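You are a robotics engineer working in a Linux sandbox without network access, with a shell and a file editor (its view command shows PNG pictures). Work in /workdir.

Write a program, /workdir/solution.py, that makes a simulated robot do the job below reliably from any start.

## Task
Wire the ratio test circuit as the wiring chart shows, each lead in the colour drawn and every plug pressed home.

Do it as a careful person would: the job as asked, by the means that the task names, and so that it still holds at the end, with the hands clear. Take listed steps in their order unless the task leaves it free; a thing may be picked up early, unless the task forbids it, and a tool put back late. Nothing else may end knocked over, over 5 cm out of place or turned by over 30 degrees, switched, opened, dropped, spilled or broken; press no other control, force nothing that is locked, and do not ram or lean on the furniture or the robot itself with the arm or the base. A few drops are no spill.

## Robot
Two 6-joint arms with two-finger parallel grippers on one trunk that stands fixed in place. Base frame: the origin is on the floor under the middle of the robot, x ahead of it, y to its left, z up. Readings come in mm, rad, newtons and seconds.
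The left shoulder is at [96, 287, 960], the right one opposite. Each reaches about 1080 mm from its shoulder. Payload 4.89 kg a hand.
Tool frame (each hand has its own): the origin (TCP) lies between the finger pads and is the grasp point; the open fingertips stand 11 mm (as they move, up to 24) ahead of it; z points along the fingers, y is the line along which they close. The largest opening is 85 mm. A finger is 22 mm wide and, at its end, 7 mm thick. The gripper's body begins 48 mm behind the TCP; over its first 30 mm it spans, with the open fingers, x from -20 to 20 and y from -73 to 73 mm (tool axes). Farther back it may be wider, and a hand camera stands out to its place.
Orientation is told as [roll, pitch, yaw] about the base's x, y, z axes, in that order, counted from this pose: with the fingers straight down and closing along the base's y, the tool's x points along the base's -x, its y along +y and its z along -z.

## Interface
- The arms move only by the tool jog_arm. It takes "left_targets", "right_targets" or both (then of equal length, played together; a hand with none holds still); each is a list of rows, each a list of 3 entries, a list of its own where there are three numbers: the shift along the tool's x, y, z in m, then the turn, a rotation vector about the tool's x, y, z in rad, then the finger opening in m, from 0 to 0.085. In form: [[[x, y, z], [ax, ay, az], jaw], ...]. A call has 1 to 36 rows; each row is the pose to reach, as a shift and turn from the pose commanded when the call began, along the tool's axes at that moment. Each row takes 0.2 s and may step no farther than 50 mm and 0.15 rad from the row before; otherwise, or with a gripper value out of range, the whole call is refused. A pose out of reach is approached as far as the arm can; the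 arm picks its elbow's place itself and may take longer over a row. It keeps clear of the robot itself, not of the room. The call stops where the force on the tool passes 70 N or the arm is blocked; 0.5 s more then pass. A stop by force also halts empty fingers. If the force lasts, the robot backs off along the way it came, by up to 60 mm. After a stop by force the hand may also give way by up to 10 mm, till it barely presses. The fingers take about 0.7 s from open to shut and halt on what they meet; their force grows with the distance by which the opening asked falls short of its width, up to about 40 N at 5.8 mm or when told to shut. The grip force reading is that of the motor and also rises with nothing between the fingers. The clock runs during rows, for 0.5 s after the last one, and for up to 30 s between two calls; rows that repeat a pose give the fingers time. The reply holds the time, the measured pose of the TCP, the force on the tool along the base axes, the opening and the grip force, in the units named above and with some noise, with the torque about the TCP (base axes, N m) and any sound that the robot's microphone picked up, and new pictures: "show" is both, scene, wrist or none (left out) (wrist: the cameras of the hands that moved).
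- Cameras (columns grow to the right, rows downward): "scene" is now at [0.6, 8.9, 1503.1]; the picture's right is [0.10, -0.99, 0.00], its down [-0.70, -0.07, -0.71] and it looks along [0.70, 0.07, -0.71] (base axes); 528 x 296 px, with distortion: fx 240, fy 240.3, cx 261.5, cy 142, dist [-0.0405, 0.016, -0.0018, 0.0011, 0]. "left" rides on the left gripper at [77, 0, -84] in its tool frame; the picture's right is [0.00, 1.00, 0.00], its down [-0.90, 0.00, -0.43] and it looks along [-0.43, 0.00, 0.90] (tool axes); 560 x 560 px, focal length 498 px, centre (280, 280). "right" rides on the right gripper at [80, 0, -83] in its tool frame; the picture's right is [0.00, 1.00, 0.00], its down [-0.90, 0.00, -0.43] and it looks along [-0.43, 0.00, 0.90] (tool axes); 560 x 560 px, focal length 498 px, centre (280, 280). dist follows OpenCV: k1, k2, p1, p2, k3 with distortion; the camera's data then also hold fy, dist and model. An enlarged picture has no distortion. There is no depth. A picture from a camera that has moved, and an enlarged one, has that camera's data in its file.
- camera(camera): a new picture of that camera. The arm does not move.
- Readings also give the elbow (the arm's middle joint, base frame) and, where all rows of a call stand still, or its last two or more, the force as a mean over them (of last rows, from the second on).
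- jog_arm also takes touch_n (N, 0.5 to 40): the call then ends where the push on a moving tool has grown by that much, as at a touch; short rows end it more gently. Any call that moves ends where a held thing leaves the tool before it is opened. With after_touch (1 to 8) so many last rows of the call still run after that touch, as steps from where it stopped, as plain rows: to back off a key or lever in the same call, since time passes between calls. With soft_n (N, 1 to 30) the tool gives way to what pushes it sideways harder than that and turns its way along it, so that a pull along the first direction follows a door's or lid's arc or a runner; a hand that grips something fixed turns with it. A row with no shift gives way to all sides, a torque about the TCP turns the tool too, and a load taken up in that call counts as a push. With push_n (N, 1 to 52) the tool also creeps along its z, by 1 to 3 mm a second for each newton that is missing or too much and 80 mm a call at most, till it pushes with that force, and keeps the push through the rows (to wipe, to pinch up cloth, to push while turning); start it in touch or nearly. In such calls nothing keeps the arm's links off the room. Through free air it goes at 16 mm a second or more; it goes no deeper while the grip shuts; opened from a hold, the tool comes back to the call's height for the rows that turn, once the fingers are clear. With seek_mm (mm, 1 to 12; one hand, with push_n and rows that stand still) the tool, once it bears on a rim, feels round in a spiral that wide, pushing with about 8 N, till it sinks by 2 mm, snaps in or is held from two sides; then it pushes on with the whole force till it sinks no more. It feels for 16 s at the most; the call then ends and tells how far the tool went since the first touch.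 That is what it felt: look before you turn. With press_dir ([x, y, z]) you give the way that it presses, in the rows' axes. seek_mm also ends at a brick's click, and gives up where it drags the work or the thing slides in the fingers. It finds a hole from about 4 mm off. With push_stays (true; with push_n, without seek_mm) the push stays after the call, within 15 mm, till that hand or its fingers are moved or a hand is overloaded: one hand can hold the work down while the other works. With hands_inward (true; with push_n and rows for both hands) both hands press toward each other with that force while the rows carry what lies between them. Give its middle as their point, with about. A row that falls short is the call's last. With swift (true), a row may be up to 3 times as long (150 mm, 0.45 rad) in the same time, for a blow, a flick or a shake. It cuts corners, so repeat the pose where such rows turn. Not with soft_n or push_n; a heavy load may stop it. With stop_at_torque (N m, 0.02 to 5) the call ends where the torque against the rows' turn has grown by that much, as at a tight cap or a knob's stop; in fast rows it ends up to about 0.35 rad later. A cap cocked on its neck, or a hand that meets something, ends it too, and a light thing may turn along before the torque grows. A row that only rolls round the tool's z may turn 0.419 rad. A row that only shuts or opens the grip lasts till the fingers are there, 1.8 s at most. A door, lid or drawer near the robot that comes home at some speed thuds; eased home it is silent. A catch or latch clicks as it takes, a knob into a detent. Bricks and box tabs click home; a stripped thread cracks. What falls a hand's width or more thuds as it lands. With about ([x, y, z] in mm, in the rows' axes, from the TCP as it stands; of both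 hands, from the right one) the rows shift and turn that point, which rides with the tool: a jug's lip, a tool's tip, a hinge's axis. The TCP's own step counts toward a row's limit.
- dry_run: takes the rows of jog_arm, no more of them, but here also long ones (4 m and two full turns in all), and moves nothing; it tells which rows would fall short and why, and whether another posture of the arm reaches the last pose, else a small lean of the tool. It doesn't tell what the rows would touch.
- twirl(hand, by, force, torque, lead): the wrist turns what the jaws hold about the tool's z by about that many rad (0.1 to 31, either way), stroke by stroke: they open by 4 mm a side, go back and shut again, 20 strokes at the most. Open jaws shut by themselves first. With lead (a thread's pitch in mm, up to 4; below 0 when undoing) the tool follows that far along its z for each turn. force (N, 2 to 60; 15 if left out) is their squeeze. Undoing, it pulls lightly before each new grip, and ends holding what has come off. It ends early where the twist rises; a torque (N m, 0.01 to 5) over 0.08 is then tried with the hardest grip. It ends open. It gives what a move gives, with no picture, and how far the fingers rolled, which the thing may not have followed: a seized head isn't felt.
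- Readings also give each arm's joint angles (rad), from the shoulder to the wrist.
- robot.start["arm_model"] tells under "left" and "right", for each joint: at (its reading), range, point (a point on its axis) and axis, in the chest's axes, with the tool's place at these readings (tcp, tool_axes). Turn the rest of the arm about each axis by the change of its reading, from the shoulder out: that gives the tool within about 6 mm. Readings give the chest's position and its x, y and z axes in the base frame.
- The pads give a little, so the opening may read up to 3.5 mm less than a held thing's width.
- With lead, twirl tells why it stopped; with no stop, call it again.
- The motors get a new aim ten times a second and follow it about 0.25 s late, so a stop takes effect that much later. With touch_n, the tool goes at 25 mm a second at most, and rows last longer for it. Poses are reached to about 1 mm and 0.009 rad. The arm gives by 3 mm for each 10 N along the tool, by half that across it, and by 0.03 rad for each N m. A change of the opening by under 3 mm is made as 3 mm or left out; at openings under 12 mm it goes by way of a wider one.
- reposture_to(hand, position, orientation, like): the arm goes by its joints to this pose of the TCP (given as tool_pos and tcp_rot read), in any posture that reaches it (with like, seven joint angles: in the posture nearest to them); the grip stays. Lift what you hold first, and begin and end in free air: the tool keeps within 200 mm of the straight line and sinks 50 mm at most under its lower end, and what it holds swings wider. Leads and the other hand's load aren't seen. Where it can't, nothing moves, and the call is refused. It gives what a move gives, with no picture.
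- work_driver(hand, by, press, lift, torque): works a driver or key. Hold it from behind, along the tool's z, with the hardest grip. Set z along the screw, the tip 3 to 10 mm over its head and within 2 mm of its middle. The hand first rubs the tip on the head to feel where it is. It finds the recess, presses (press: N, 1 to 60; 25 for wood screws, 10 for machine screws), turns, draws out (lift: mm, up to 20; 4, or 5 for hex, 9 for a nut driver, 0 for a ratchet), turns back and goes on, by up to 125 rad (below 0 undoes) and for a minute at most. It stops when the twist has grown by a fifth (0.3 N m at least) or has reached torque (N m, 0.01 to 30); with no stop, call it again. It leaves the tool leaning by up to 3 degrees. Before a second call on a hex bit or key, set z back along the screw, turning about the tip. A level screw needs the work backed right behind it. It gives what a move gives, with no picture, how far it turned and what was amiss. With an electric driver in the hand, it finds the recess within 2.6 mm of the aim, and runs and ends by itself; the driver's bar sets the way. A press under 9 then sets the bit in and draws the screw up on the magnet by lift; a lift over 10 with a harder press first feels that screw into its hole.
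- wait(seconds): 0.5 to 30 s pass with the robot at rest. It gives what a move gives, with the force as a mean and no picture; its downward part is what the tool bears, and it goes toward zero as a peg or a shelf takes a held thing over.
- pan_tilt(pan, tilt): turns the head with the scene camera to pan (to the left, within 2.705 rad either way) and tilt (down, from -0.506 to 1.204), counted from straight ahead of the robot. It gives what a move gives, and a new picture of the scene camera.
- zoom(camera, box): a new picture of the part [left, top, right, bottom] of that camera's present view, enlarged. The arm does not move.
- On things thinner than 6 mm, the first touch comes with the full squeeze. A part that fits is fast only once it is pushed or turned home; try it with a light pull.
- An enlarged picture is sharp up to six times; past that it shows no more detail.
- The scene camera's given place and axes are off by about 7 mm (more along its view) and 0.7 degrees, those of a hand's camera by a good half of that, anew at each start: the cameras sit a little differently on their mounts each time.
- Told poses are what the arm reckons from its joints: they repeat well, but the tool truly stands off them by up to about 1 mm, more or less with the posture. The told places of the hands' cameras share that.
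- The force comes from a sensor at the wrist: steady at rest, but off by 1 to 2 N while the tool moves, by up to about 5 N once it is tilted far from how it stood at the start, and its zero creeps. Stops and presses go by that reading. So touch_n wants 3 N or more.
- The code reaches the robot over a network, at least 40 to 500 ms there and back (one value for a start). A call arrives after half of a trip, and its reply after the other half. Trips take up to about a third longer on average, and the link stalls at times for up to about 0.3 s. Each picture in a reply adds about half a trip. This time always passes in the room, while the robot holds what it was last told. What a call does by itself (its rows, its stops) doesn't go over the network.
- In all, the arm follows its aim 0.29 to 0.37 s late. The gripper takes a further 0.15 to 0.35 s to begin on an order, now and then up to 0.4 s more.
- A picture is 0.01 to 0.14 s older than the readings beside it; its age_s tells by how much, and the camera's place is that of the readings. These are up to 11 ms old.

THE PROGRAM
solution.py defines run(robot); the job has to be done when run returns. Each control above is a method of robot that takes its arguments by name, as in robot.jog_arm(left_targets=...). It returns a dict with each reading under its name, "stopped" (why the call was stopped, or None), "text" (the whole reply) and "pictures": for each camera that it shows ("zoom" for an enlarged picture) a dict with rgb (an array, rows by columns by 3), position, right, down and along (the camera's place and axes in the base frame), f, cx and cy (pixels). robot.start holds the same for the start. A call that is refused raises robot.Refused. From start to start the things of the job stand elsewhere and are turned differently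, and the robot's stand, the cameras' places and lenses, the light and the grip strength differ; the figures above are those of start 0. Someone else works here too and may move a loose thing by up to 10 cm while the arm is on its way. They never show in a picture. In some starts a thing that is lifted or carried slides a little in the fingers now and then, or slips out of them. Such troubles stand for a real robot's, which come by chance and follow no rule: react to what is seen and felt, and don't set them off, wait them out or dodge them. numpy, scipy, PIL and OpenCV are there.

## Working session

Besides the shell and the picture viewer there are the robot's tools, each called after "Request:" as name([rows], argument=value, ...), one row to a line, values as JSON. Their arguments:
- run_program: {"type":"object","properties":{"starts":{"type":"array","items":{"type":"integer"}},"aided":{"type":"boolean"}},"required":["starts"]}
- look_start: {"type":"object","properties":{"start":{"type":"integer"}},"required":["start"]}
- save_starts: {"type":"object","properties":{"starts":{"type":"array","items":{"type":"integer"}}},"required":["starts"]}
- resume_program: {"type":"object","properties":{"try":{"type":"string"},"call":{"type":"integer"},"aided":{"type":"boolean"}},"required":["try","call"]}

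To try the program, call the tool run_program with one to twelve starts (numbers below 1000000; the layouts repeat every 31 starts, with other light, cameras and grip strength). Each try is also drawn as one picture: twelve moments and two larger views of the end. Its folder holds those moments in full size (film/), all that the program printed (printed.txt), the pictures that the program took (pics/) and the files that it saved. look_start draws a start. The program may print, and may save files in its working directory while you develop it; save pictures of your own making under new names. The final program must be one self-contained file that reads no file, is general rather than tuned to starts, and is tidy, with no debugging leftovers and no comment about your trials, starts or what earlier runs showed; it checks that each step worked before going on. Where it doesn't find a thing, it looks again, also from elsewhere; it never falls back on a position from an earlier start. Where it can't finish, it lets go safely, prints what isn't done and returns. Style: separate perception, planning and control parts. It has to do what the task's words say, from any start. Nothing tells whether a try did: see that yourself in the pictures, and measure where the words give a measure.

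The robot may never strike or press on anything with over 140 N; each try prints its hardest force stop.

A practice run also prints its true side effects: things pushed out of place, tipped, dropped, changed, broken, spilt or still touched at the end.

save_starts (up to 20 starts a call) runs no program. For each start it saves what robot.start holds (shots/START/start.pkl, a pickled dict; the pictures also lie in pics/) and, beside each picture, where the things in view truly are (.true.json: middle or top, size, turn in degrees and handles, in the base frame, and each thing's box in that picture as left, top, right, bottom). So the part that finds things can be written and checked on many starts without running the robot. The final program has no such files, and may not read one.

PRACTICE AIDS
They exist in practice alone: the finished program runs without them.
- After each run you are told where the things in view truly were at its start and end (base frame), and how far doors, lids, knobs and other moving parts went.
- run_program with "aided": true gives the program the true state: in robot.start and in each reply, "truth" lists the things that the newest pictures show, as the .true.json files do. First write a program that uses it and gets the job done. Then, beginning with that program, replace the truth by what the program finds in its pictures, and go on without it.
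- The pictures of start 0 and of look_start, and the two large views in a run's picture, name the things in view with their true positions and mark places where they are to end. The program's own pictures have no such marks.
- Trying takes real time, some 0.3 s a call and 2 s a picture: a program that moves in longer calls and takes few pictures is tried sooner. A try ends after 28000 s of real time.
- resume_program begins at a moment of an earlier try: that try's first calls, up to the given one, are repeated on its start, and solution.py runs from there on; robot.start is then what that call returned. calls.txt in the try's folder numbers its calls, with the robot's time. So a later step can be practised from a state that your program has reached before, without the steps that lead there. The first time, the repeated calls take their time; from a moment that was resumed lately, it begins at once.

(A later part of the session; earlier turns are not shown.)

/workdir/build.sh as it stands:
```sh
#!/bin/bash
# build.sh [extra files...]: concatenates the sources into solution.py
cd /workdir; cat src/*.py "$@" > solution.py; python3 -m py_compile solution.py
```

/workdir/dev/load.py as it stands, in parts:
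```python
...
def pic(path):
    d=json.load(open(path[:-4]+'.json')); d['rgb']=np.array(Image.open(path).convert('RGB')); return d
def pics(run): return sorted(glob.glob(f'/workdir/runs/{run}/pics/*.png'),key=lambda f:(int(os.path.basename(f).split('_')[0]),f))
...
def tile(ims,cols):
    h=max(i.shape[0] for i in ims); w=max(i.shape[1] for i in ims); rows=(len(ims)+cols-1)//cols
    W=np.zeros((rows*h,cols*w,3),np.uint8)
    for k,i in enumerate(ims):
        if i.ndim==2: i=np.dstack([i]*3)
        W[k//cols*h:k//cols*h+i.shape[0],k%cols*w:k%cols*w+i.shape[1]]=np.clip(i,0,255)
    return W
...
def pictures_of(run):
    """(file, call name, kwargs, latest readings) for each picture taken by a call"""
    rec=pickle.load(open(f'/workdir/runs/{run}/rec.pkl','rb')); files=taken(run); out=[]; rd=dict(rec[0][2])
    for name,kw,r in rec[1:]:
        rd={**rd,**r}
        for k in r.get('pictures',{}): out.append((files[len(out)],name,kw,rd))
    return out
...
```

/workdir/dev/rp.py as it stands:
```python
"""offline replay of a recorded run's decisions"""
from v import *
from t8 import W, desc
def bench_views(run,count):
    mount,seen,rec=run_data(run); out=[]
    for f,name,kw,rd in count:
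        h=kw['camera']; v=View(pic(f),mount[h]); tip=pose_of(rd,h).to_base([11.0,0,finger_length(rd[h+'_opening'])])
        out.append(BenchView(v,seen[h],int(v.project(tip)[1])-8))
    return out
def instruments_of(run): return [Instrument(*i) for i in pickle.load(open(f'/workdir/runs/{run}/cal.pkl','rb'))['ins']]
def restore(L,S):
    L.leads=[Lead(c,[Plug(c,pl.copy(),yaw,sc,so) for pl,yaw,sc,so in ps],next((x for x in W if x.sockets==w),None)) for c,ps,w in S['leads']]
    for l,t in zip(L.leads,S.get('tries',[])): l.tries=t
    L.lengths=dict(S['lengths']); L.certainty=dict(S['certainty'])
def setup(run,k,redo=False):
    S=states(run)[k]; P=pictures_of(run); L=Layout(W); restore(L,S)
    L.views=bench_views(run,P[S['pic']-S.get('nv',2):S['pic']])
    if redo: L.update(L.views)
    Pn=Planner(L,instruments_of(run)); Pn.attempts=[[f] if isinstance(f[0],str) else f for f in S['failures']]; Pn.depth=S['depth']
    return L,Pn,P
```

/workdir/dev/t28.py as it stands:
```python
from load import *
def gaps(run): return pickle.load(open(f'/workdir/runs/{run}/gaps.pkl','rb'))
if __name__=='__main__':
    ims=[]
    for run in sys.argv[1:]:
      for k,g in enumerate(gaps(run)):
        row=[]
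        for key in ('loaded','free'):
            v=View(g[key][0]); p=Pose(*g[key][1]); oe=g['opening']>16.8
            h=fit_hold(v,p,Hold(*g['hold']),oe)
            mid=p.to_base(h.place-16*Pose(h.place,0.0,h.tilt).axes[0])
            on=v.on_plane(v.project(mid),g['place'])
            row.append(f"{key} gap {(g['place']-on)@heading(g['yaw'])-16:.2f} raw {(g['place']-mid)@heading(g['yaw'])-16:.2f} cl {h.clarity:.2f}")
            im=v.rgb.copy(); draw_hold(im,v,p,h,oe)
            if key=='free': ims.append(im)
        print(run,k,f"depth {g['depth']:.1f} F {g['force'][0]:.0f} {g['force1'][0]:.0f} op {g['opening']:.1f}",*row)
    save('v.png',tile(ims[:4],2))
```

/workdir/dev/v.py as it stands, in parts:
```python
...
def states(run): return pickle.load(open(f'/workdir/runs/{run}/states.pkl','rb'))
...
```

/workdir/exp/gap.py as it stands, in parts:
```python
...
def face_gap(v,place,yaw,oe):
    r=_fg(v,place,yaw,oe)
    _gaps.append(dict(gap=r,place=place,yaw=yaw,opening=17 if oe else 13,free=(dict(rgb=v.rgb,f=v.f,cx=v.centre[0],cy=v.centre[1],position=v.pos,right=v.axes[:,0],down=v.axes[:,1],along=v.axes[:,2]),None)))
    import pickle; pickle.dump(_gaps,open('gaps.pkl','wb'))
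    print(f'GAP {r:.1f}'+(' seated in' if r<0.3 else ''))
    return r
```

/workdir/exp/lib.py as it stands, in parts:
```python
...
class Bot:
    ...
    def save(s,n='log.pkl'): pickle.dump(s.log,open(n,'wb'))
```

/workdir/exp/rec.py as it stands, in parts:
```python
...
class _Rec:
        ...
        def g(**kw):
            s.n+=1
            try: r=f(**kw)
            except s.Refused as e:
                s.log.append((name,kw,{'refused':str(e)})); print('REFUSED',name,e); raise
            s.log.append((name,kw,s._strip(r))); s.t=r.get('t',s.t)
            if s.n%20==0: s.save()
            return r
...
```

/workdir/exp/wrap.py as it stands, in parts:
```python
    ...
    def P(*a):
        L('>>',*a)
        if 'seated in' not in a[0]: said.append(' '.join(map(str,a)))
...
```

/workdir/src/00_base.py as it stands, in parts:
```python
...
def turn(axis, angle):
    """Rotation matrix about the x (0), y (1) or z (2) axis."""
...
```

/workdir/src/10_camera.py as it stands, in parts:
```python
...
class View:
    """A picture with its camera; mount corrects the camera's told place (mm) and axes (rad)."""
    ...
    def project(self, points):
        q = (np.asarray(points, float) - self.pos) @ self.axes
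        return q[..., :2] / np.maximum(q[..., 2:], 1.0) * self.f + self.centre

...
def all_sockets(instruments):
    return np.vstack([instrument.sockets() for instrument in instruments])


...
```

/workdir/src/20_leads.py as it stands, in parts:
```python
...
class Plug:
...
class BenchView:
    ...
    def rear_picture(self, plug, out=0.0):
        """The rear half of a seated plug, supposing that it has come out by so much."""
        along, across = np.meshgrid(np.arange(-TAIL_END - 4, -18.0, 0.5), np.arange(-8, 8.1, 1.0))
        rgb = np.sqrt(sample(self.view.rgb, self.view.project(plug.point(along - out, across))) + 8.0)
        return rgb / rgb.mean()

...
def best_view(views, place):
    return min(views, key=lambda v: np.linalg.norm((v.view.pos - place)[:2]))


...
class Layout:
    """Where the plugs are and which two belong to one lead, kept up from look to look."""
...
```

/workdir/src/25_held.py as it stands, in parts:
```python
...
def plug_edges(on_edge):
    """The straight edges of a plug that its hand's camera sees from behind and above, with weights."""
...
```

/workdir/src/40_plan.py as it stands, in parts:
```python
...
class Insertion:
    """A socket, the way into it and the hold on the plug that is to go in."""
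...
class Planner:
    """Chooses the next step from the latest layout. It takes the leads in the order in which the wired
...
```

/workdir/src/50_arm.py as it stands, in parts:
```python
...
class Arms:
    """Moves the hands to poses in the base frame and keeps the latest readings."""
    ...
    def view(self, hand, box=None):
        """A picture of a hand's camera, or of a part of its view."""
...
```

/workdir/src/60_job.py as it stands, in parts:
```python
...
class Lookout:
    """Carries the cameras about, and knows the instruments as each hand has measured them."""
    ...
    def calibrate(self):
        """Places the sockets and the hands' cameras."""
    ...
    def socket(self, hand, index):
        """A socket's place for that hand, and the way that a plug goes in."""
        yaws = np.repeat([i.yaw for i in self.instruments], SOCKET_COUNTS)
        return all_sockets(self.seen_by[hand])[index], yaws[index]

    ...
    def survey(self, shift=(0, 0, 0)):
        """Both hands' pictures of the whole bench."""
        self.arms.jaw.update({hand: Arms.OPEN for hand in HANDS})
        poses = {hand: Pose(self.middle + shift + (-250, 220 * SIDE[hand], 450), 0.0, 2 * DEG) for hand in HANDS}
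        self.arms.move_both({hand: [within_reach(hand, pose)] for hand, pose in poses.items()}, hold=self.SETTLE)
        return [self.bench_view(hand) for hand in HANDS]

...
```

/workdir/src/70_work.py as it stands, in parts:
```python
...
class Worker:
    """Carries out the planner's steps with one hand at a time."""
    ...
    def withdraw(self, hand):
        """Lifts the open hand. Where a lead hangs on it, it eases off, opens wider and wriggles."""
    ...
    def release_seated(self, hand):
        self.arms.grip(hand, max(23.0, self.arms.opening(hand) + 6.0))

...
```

Request:
run_program(starts=[37,42,43,46,48,49])

```text
start 37: the program ran to its end; ended at 931 s after 409 calls; force stops 0; side effects: none; picture: runs/027_start37/film.png
truly, at the start (base frame, mm): red patch lead middle [811.0, 338.0, 743.0]; red test plug middle [823.0, 218.0, 746.0], turned 175.0 degrees; red test plug middle [779.0, 222.0, 746.0], turned 175.0 degrees; black patch lead middle [630.0, 213.0, 743.0]; black test plug middle [663.0, 45.0, 746.0], turned -176.0 degrees; black test plug middle [619.0, 42.0, 746.0], turned -176.0 degrees; red patch lead middle [670.0, -247.0, 743.0]; red test plug middle [643.0, -129.0, 746.0], turned 2.0 degrees; red test plug middle [687.0, -127.0, 746.0], turned 2.0 degrees; blue patch lead middle [779.0, 147.0, 743.0]; blue test plug middle [818.0, 57.0, 746.0], turned -144.0 degrees; blue test plug middle [783.0, 31.0, 746.0], turned -144.0 degrees; blue patch lead middle [693.0, 364.0, 743.0]; blue test plug middle [726.0, 248.0, 746.0], turned -175.0 degrees; blue test plug middle [682.0, 244.0, 746.0], turned -175.0 degrees; yellow patch lead middle [744.0, -245.0, 743.0]
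truly, at the end (base frame, mm): red patch lead middle [777.0, 315.0, 759.0]; red test plug middle [858.0, 210.0, 780.0], turned -90.0 degrees; red test plug middle [858.0, 420.0, 780.0], turned -90.0 degrees; black patch lead middle [752.0, 111.0, 758.0]; black test plug middle [855.0, 300.0, 780.0], turned -90.0 degrees; red patch lead middle [755.0, -95.0, 760.0]; red test plug middle [858.0, 10.0, 780.0], turned -90.0 degrees; blue patch lead middle [792.0, 254.0, 772.0]; blue test plug middle [858.0, 340.0, 780.0], turned -90.0 degrees; blue test plug middle [858.0, 130.0, 780.0], turned -91.0 degrees; blue patch lead middle [830.0, 300.0, 770.0]; blue test plug middle [858.0, 170.0, 780.0], turned -90.0 degrees; blue test plug middle [858.0, 380.0, 780.0], turned -90.0 degrees; yellow patch lead middle [756.0, -226.0, 761.0]; yellow test plug middle [858.0, -290.0, 780.0], turned -90.0 degrees; yellow patch lead middle [783.0, -21.0, 771.0]
17 steps 0 remarks; []

start 42: the program ran to its end; ended at 882 s after 397 calls; force stops 0; side effects: none; picture: runs/027_start42/film.png
truly, at the start (base frame, mm): red patch lead middle [747.0, 372.0, 744.0]; red test plug middle [834.0, 287.0, 747.0], turned -146.0 degrees; red test plug middle [798.0, 261.0, 747.0], turned -145.0 degrees; black patch lead middle [649.0, 209.0, 743.0]; black test plug middle [667.0, 36.0, 746.0], turned 170.0 degrees; black test plug middle [623.0, 44.0, 746.0], turned 170.0 degrees; red patch lead middle [736.0, -280.0, 743.0]; red test plug middle [691.0, -167.0, 746.0], turned 11.0 degrees; red test plug middle [734.0, -159.0, 746.0], turned 11.0 degrees; blue patch lead middle [810.0, 48.0, 743.0]; blue test plug middle [826.0, -73.0, 746.0], turned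 173.0 degrees; blue test plug middle [782.0, -68.0, 746.0], turned 173.0 degrees; blue patch lead middle [766.0, 333.0, 755.0]; blue test plug middle [751.0, 212.0, 746.0], turned 115.0 degrees; blue test plug middle [681.0, 248.0, 746.0], turned -109.0 degrees; yellow patch lead middle [835.0, -268.0, 743.0]
truly, at the end (base frame, mm): red patch lead middle [771.0, 316.0, 762.0]; red test plug middle [858.0, 210.0, 780.0], turned -90.0 degrees; red test plug middle [858.0, 420.0, 780.0], turned -90.0 degrees; black patch lead middle [751.0, 112.0, 762.0]; black test plug middle [858.0, -80.0, 780.0], turned -90.0 degrees; black test plug middle [858.0, 300.0, 780.0], turned -90.0 degrees; red patch lead middle [757.0, -102.0, 761.0]; red test plug middle [858.0, 10.0, 780.0], turned -90.0 degrees; blue patch lead middle [786.0, 240.0, 771.0]; blue test plug middle [858.0, 340.0, 780.0], turned -90.0 degrees; blue test plug middle [858.0, 130.0, 780.0], turned -91.0 degrees; blue patch lead middle [786.0, 301.0, 763.0]; blue test plug middle [858.0, 170.0, 780.0], turned -93.0 degrees; blue test plug middle [858.0, 380.0, 780.0], turned -90.0 degrees; yellow patch lead middle [756.0, -230.0, 760.0]; yellow test plug middle [858.0, -290.0, 780.0], turned -90.0 degrees
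16 steps 0 remarks; []

start 43: the program ran to its end; ended at 906 s after 404 calls; force stops 0; side effects: none; picture: runs/027_start43/film.png
truly, at the start (base frame, mm): red patch lead middle [803.0, 383.0, 743.0]; red test plug middle [827.0, 264.0, 746.0], turned -179.0 degrees; red test plug middle [783.0, 263.0, 746.0], turned -179.0 degrees; black patch lead middle [652.0, 266.0, 743.0]; black test plug middle [651.0, 92.0, 746.0], turned 160.0 degrees; black test plug middle [610.0, 107.0, 746.0], turned 160.0 degrees; red patch lead middle [703.0, -269.0, 743.0]; red test plug middle [706.0, -152.0, 747.0], turned -12.0 degrees; red test plug middle [746.0, -153.0, 746.0], turned -10.0 degrees; blue patch lead middle [814.0, 133.0, 743.0]; blue test plug middle [822.0, 12.0, 746.0], turned 173.0 degrees; blue test plug middle [778.0, 17.0, 746.0], turned 173.0 degrees; blue patch lead middle [713.0, 377.0, 743.0]; blue test plug middle [747.0, 261.0, 746.0], turned -174.0 degrees; blue test plug middle [703.0, 256.0, 746.0], turned -174.0 degrees; yellow patch lead middle [835.0, -201.0, 743.0]
truly, at the end (base frame, mm): red patch lead middle [772.0, 316.0, 762.0]; red test plug middle [858.0, 210.0, 780.0], turned -90.0 degrees; red test plug middle [858.0, 420.0, 780.0], turned -90.0 degrees; black patch lead middle [753.0, 113.0, 760.0]; black test plug middle [858.0, 300.0, 780.0], turned -90.0 degrees; red patch lead middle [755.0, -95.0, 761.0]; red test plug middle [858.0, 10.0, 780.0], turned -90.0 degrees; blue patch lead middle [787.0, 241.0, 769.0]; blue test plug middle [858.0, 340.0, 780.0], turned -90.0 degrees; blue test plug middle [858.0, 130.0, 780.0], turned -91.0 degrees; blue patch lead middle [810.0, 301.0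, 762.0]; blue test plug middle [858.0, 170.0, 780.0], turned -90.0 degrees; blue test plug middle [858.0, 380.0, 780.0], turned -90.0 degrees; yellow patch lead middle [756.0, -226.0, 761.0]; yellow test plug middle [858.0, -290.0, 780.0], turned -90.0 degrees; yellow patch lead middle [777.0, -34.0, 772.0]
17 steps 0 remarks; []

start 46: the program ran to its end; ended at 944 s after 434 calls; force stops 0; side effects: none; picture: runs/027_start46/film.png
truly, at the start (base frame, mm): red patch lead middle [814.0, 375.0, 743.0]; red test plug middle [823.0, 254.0, 746.0], turned 173.0 degrees; red test plug middle [779.0, 259.0, 746.0], turned 173.0 degrees; black patch lead middle [641.0, 365.0, 743.0]; black test plug middle [647.0, 194.0, 746.0], turned 175.0 degrees; black test plug middle [603.0, 198.0, 746.0], turned 175.0 degrees; red patch lead middle [747.0, -188.0, 743.0]; red test plug middle [690.0, -86.0, 746.0], turned 27.0 degrees; red test plug middle [729.0, -66.0, 746.0], turned 27.0 degrees; blue patch lead middle [822.0, 151.0, 743.0]; blue test plug middle [838.0, 31.0, 746.0], turned 177.0 degrees; blue test plug middle [794.0, 34.0, 746.0], turned 177.0 degrees; blue patch lead middle [711.0, 468.0, 743.0]; blue test plug middle [751.0, 354.0, 746.0], turned -171.0 degrees; blue test plug middle [707.0, 347.0, 746.0], turned -171.0 degrees; yellow patch lead middle [807.0, -233.0, 743.0]
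truly, at the end (base frame, mm): red patch lead middle [772.0, 366.0, 763.0]; red test plug middle [858.0, 260.0, 780.0], turned -90.0 degrees; red test plug middle [858.0, 470.0, 780.0], turned -90.0 degrees; black patch lead middle [750.0, 161.0, 760.0]; black test plug middle [858.0, 350.0, 780.0], turned -90.0 degrees; red patch lead middle [755.0, -46.0, 760.0]; red test plug middle [858.0, 60.0, 780.0], turned -90.0 degrees; blue patch lead middle [788.0, 291.0, 768.0]; blue test plug middle [858.0, 390.0, 780.0], turned -90.0 degrees; blue test plug middle [858.0, 180.0, 780.0], turned -90.0 degrees; blue patch lead middle [771.0, 325.0, 769.0]; blue test plug middle [858.0, 220.0, 780.0], turned -90.0 degrees; blue test plug middle [858.0, 430.0, 780.0], turned -90.0 degrees; yellow patch lead middle [756.0, -176.0, 760.0]; yellow test plug middle [858.0, -240.0, 780.0], turned -90.0 degrees; yellow patch lead middle [755.0, 34.0, 761.0]
17 steps 0 remarks; []

start 48: the program ran to its end; ended at 1015 s after 418 calls; force stops 0; side effects: none; picture: runs/027_start48/film.png
truly, at the start (base frame, mm): red patch lead middle [791.0, 358.0, 743.0]; red test plug middle [832.0, 244.0, 746.0], turned -171.0 degrees; red test plug middle [789.0, 236.0, 746.0], turned -171.0 degrees; black patch lead middle [606.0, 350.0, 743.0]; black test plug middle [663.0, 189.0, 746.0], turned -168.0 degrees; black test plug middle [620.0, 180.0, 746.0], turned -168.0 degrees; red patch lead middle [744.0, -302.0, 743.0]; red test plug middle [697.0, -191.0, 746.0], turned 12.0 degrees; red test plug middle [740.0, -181.0, 746.0], turned 12.0 degrees; blue patch lead middle [742.0, 131.0, 743.0]; blue test plug middle [817.0, 36.0, 746.0], turned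 -152.0 degrees; blue test plug middle [778.0, 15.0, 746.0], turned -152.0 degrees; blue patch lead middle [698.0, 390.0, 743.0]; blue test plug middle [739.0, 276.0, 746.0], turned -171.0 degrees; blue test plug middle [696.0, 269.0, 746.0], turned -171.0 degrees; yellow patch lead middle [787.0, -183.0, 743.0]
truly, at the end (base frame, mm): red patch lead middle [771.0, 316.0, 762.0]; red test plug middle [858.0, 210.0, 780.0], turned -90.0 degrees; red test plug middle [858.0, 420.0, 780.0], turned -90.0 degrees; black patch lead middle [750.0, 111.0, 759.0]; black test plug middle [858.0, 300.0, 780.0], turned -90.0 degrees; red patch lead middle [754.0, -95.0, 762.0]; red test plug middle [858.0, 10.0, 780.0], turned -90.0 degrees; red test plug middle [858.0, -200.0, 780.0], turned -90.0 degrees; blue patch lead middle [786.0, 240.0, 768.0]; blue test plug middle [858.0, 340.0, 780.0], turned -90.0 degrees; blue test plug middle [858.0, 130.0, 780.0], turned -90.0 degrees; blue patch lead middle [773.0, 277.0, 768.0]; blue test plug middle [858.0, 170.0, 780.0], turned -90.0 degrees; blue test plug middle [858.0, 380.0, 780.0], turned -90.0 degrees; yellow patch lead middle [756.0, -224.0, 761.0]; yellow test plug middle [858.0, -290.0, 780.0], turned -90.0 degrees
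18 steps 1 remarks; ['blue plug: the fingers shut to 0.0 mm']

start 49: the program ran to its end; ended at 1047 s after 431 calls; force stops 0; side effects: none; picture: runs/027_start49/film.png
truly, at the start (base frame, mm): red patch lead middle [831.0, 412.0, 743.0]; red test plug middle [823.0, 289.0, 746.0], turned 160.0 degrees; red test plug middle [781.0, 305.0, 746.0], turned 160.0 degrees; black patch lead middle [639.0, 431.0, 743.0]; black test plug middle [667.0, 263.0, 746.0], turned -178.0 degrees; black test plug middle [623.0, 261.0, 746.0], turned -178.0 degrees; red patch lead middle [751.0, -170.0, 743.0]; red test plug middle [701.0, -59.0, 746.0], turned 14.0 degrees; red test plug middle [744.0, -49.0, 746.0], turned 14.0 degrees; blue patch lead middle [783.0, 195.0, 743.0]; blue test plug middle [826.0, 91.0, 746.0], turned -153.0 degrees; blue test plug middle [786.0, 71.0, 746.0], turned -153.0 degrees; blue patch lead middle [710.0, 454.0, 743.0]; blue test plug middle [725.0, 334.0, 746.0], turned 177.0 degrees; blue test plug middle [681.0, 337.0, 746.0], turned 177.0 degrees; yellow patch lead middle [827.0, -188.0, 743.0]
truly, at the end (base frame, mm): red patch lead middle [775.0, 418.0, 764.0]; red test plug middle [858.0, 310.0, 780.0], turned -90.0 degrees; red test plug middle [858.0, 520.0, 780.0], turned -90.0 degrees; black patch lead middle [750.0, 209.0, 761.0]; black test plug middle [858.0, 20.0, 780.0], turned -90.0 degrees; black test plug middle [858.0, 400.0, 780.0], turned -90.0 degrees; red patch lead middle [756.0, 3.0, 758.0]; red test plug middle [858.0, 110.0, 780.0], turned -90.0 degrees; blue patch lead middle [799.0, 360.0, 768.0]; blue test plug middle [858.0, 230.0, 780.0], turned -90.0 degrees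; blue test plug middle [858.0, 440.0, 780.0], turned -90.0 degrees; blue patch lead middle [795.0, 387.0, 767.0]; blue test plug middle [858.0, 270.0, 780.0], turned -90.0 degrees; blue test plug middle [858.0, 480.0, 780.0], turned -90.0 degrees; yellow patch lead middle [756.0, -126.0, 761.0]; yellow patch lead middle [779.0, 81.0, 768.0]
20 steps 0 remarks; []
```

```bash
cd /workdir; for s in 37 42 43 46 48 49; do grep -o "GAP [-0-9.]*" runs/027_start$s/log.txt | cut -c5- | tr '\n' ' '; echo; done; grep -A9 "black.*sock 3 " runs/027_start37/log.txt | tail -10| cut -c1-150; grep -c PROUD runs/027_*/log.txt; cd dev; python3 - <<'E'
from t28 import *
G=gaps('027_start37'); g=[g for g in G if abs(g['place'][1]-300)<5][0]
v=View(g['free'][0]); im=v.rgb.copy()
E=plug_edges(False)[0]
for gap,col in ((g['gap'],(255,0,255)),(2.6,(0,255,0))):
    for a,b in np.round(v.project(g['place']+(E-(gap,0,0))@turn(2,g['yaw']).T)*16).astype(int): cv2.line(im,tuple(a),tuple(b),col,1,cv2.LINE_AA,4)
save('v.png',tile([(v.rgb/255.)**0.6*255,im],2))
E
```

```text
-0.5 -0.4 -0.4 -0.4 -0.1 -0.7 -0.4 -0.6 -0.3 -0.4 -0.3 -0.5 -0.5 -0.4 -0.3 -0.2 
-0.9 -0.7 -0.3 -0.3 -0.8 -0.6 -0.4 -0.5 -0.7 -0.9 -0.6 -0.6 -0.6 -0.7 -0.5 -0.4 
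-0.4 -0.3 -0.5 -0.4 -0.4 -0.4 -0.4 -0.4 -0.3 -0.4 -0.4 -0.4 -0.2 -0.4 -0.7 -0.2 
-0.6 -0.3 -0.5 -0.5 -0.6 -0.7 -0.6 -0.4 -0.6 -0.5 -0.3 -0.5 -0.7 -0.4 -0.4 -0.3 
-0.3 -0.5 -0.3 -0.2 -0.4 -0.4 -0.2 -0.3 -0.4 -0.4 -0.3 -0.5 -0.3 -0.5 -0.7 -0.4 
-0.5 -0.3 -0.3 -0.6 -0.3 -0.7 -0.4 -0.4 -0.7 -0.2 -0.6 -0.3 -0.2 -0.7 -0.5 -0.9 
[325 t719 p96]    again black@[618.  51.] left sock 3 cost 0.6 [body c0.0 x-18 arc0 o24 t10 r0 y-87 z27 sl0]
[329 t730 p96]    grip 0.0 -> 13.2
[332 t749 p97]    hold [-17.7  -0.4  23.5] tilt 10.1 cl 0.74 exp [-17.7  -0.   23.6]
[332 t749 p97]    ring [ 0.  -0.1  0.1]
[334 t753 p97]    enter True [-2.8  0.5  0. ]
[340 t763 p97]    home True [-0.8  0.2  0.3] 18.7
[341 t763 p98] >> GAP -0.5 seated in
[342 t765 p98] >> black plug: seated in socket 4
[346 t773 p100] STEP 14 black@[662.  54.] right sock 10 cost 0.0 [body c0.0 x-18 arc0 o24 t10 r0 y-81 z27 sl0] 0.0s try 0 n 13 16 {}
[348 t777 p101]    again black@[663.  57.] right sock 10 cost 0.0 [body c0.0 x-18 arc0 o24 t10 r0 y-80 z27 sl0]
runs/027_start37/log.txt:0
runs/027_start42/log.txt:0
runs/027_start43/log.txt:0
runs/027_start46/log.txt:0
runs/027_start48/log.txt:0
runs/027_start49/log.txt:0
```

View /workdir/tmp/v.png

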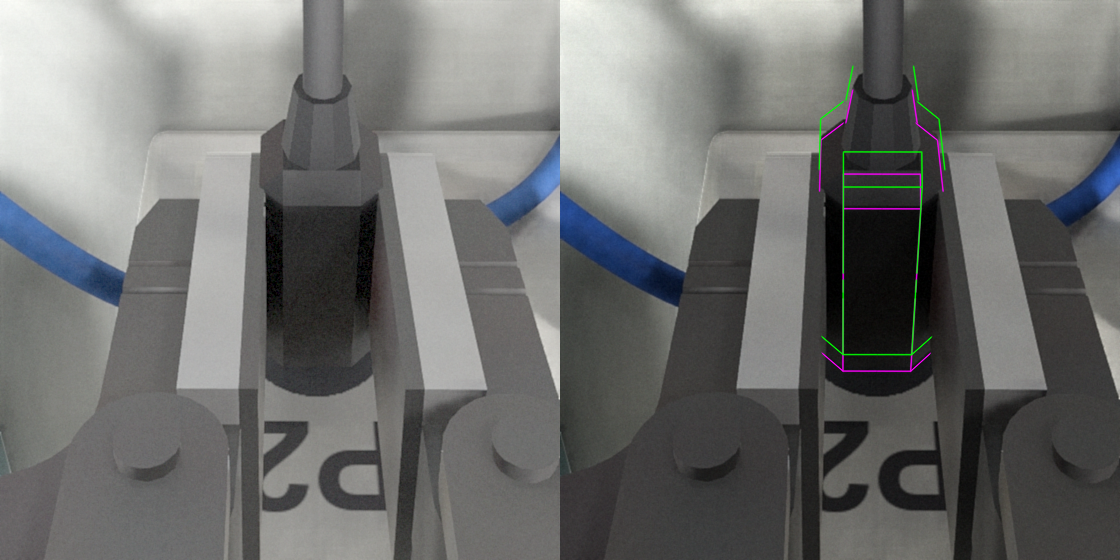

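```bash
cd /workdir/dev; cat > t31.py <<'E'
from rp import *
run=sys.argv[1]; k=int(sys.argv[2]); c=sys.argv[3]
S=states(run); P=pictures_of(run); so=all_sockets(instruments_of(run)); ref=None; ims=[]
outs=np.arange(-4,8.1,0.5)
sets=[P[s['pic']-s.get('nv',2):][:2] for s in S if any(n==k for _,ps,_ in s['leads'] for *_,n in ps)]+[P[-2:]]
for pp in sets:
    v=best_view(bench_views(run,pp),so[k]); p=Plug(c,so[k],0.0,1,k)
    if ref is None: ref=v.rear_picture(p)
    e=np.array([np.abs(v.rear_picture(p,o)-ref).mean() for o in outs]); print(pp[0][0][-14:],outs[e.argmin()],e.min().round(3),e[8].round(3))
    xs=np.arange(900,790,-0.3); ys=np.arange(so[k,1]+55,so[k,1]-55,-0.3)
    px=v.view.project(np.dstack([*np.meshgrid(xs,ys,indexing='ij'),np.full((len(xs),len(ys)),so[k,2])])).astype(np.float32)
    ims.append(cv2.remap(v.view.rgb,px[...,0],px[...,1],cv2.INTER_CUBIC))
save('v.png',tile(ims,4))
E
python3 t31.py 027_start37 3 black; tail -32 ../runs/027_start37/log.txt | grep -v "ring\|hold\|again\|grip\|enter" | cut -c1-170; python3 - <<'E'
import pickle,numpy as np
R=pickle.load(open('/workdir/runs/027_start37/rec.pkl','rb'))
for i in range(333,346):
    n,kw,r=R[i]
    if n=='jog_arm': print(i,r['left_tool_pos'],r['left_contact_force'],r['left_opening'],r['stopped'],[l for l in r['text'].splitlines() if l.startswith('heard')])
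print([(i,l) for i,(n,kw,r) in enumerate(R) for l in r.get('text','').splitlines() if l.startswith('heard') and i>330])
E
```

```text
s/394_left.png 0.0 0.0 0.0
s/416_left.png 0.0 0.029 0.029
s/438_left.png 1.0 0.03 0.034
s/460_left.png 0.0 0.027 0.027
[340 t763 p97]    home True [-0.8  0.2  0.3] 18.7
[341 t763 p98] >> GAP -0.5 seated in
[342 t765 p98] >> black plug: seated in socket 4
[346 t773 p100] STEP 14 black@[662.  54.] right sock 10 cost 0.0 [body c0.0 x-18 arc0 o24 t10 r0 y-81 z27 sl0] 0.0s try 0 n 13 16 {}
[361 t813 p102]    home True [-0.4 -0.2  2.3] 17.8
[362 t813 p103] >> GAP -0.4 seated in
[363 t815 p103] >> black plug: seated in socket 11
[367 t823 p105] STEP 15 green@[610. -52.] right sock 15 cost 0.8 [body c0.0 x-18 arc0 o24 t10 r0 y82 z27 sl0] 0.0s try 0 n 14 16 {}
[381 t867 p107]    home True [-0.1  0.6  1.7] 17.7
[382 t867 p108] >> GAP -0.3 seated in
[383 t869 p108] >> green plug: seated in socket 16
[387 t878 p110] STEP 16 green@[662. -34.] left sock 8 cost 0.0 [body c0.0 x-18 arc0 o24 t10 r0 y113 z27 sl0] 0.0s try 0 n 15 16 {}
[402 t917 p112]    home True [-0.8  0.5 -0.3] 18.1
[403 t917 p113] >> GAP -0.2 seated in
[404 t919 p113] >> green plug: seated in socket 9
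[409 t931 p115] END
333 [822.5, 300.4, 800.4] [-0.5, 0.7, 0.0] 12.8 None []
334 [830.1, 300.1, 800.4] [-2.8, 0.5, 0.0] 12.8 None []
335 [839.6, 300.0, 800.9] [-20.5, 0.7, 2.9] 12.8 None []
336 [840.7, 299.9, 800.9] [-23.3, 0.7, 3.4] 12.8 None []
337 [841.6, 299.8, 801.1] [-28.2, 0.8, 6.5] 12.8 None []
338 [843.7, 299.9, 800.9] [-27.7, 0.5, 6.5] 12.8 None ['heard: snap']
339 [844.2, 299.8, 800.9] [-32.4, 0.6, 7.0] 12.8 None []
340 [844.2, 299.8, 800.8] [-0.8, 0.2, 0.3] 12.8 None []
342 [844.2, 299.9, 800.8] [-0.4, 1.0, 0.8] 22.8 None []
343 [819.4, 299.4, 914.9] [-0.5, 0.4, -0.3] 22.8 None []
344 [614.5, 276.4, 1229.7] [-0.6, 0.7, -0.2] 85.2 None []
[(338, 'heard: snap'), (359, 'heard: snap'), (379, 'heard: snap'), (399, 'heard: snap')]
```

View /workdir/tmp/v.png

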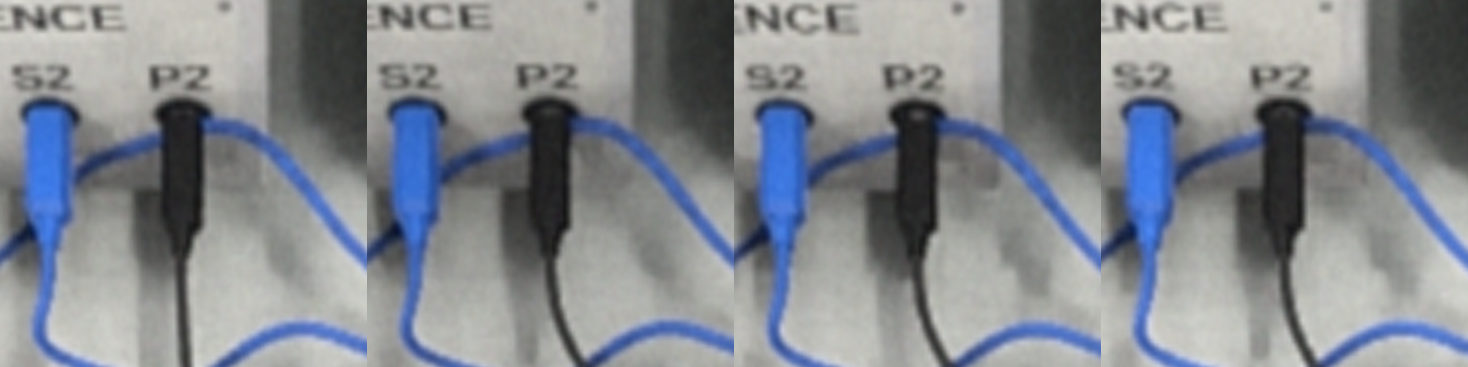

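```bash
cd /workdir; python3 dev/mkresume.py 027_start37 13; cat > exp/pinch.py <<'E'

def run(robot):
    import pickle
    a=Arms(robot); lk=Lookout(a); lk.calibrate(); hand='left'; a.jaw[hand]=0.0
    L=Layout(_W); P=Planner(L,lk.instruments); s=Worker(a,lk,L,P)
    aim=Insertion(*lk.socket(hand,3)); out=[]
    def T(tag):
        r=robot.camera(camera='left'); print(tag,r.get('t'),[t['centre'][0] for t in r.get('truth',[]) if 'black test' in str(t) and t['centre'][0]>800])
    def G(): print('gap',round(face_gap(a.view(hand,s.HAND_BOX),aim.place,aim.yaw,False),1))
    T('held'); s.release_seated(hand); G(); T('open')
    for k in range(3): robot.wait(seconds=2); G(); T('wait')
    s.withdraw(hand); T('up'); lk.survey(); T('survey')
    for k in range(2): robot.wait(seconds=10); T('wait')
    v=a.view(hand)
    for z in (3,4,6):
        c=v.project(aim.place+(-15,40,0)); h=280/z
        a.view(hand,(c[0]-h,c[1]-h/2,c[0]+h,c[1]+h/2))
E
./build.sh exp/resume.py exp/pinch.py
```

```text
call 323
```

Request:
resume_program(try="027_start37", call=341, aided=true)

```text
start 37: the program ran to its end; ended at 808 s after 27 calls; force stops 0; side effects: none; picture: runs/028_start37/film.png
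truly, at the start (base frame, mm): red patch lead middle [811.0, 338.0, 743.0]; red test plug middle [823.0, 218.0, 746.0], turned 175.0 degrees; red test plug middle [779.0, 222.0, 746.0], turned 175.0 degrees; black patch lead middle [630.0, 213.0, 743.0]; black test plug middle [663.0, 45.0, 746.0], turned -176.0 degrees; black test plug middle [619.0, 42.0, 746.0], turned -176.0 degrees; red patch lead middle [670.0, -247.0, 743.0]; red test plug middle [643.0, -129.0, 746.0], turned 2.0 degrees; red test plug middle [687.0, -127.0, 746.0], turned 2.0 degrees; blue patch lead middle [779.0, 147.0, 743.0]; blue test plug middle [818.0, 57.0, 746.0], turned -144.0 degrees; blue test plug middle [783.0, 31.0, 746.0], turned -144.0 degrees; blue patch lead middle [693.0, 364.0, 743.0]; blue test plug middle [726.0, 248.0, 746.0], turned -175.0 degrees; blue test plug middle [682.0, 244.0, 746.0], turned -175.0 degrees; yellow patch lead middle [744.0, -245.0, 743.0]
truly, at the end (base frame, mm): red patch lead middle [777.0, 315.0, 759.0]; red test plug middle [858.0, 210.0, 780.0], turned -90.0 degrees; red test plug middle [858.0, 420.0, 780.0], turned -90.0 degrees; black patch lead middle [662.0, 250.0, 750.0]; black test plug middle [664.0, 48.0, 746.0], turned -171.0 degrees; black test plug middle [855.0, 300.0, 780.0], turned -90.0 degrees; red patch lead middle [754.0, -100.0, 763.0]; red test plug middle [858.0, 10.0, 780.0], turned -90.0 degrees; red test plug middle [858.0, -200.0, 780.0], turned -90.0 degrees; blue patch lead middle [792.0, 254.0, 772.0]; blue test plug middle [858.0, 340.0, 780.0], turned -90.0 degrees; blue test plug middle [858.0, 130.0, 780.0], turned -91.0 degrees; blue patch lead middle [830.0, 300.0, 770.0]; blue test plug middle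 [858.0, 170.0, 780.0], turned -90.0 degrees; blue test plug middle [858.0, 380.0, 780.0], turned -90.0 degrees; yellow patch lead middle [756.0, -226.0, 761.0]
held None [858.0]
gap 1.9
open None [855.0]
gap 2.0
wait None [855.0]
gap 2.1
wait None [855.0]
gap 2.0
wait None [855.0]
up None [855.0]
survey None [855.0]
wait None [855.0]
wait None [855.0]
```

```bash
cd /workdir/dev; python3 - <<'E'
from load import *
Z=[f for f in pics('028_start37') if 'zoom' in f]
print([pic(f)['rgb'].shape for f in Z])
a=pic(Z[0])['rgb']; b=np.vstack([pic(Z[-3])['rgb'],pic(Z[-1])['rgb']])
save('v.png',tile([a,b],2))
E
```

```text
[(560, 560, 3), (560, 560, 3), (560, 560, 3), (560, 560, 3), (560, 560, 3), (560, 560, 3), (560, 560, 3), (560, 560, 3)]
```

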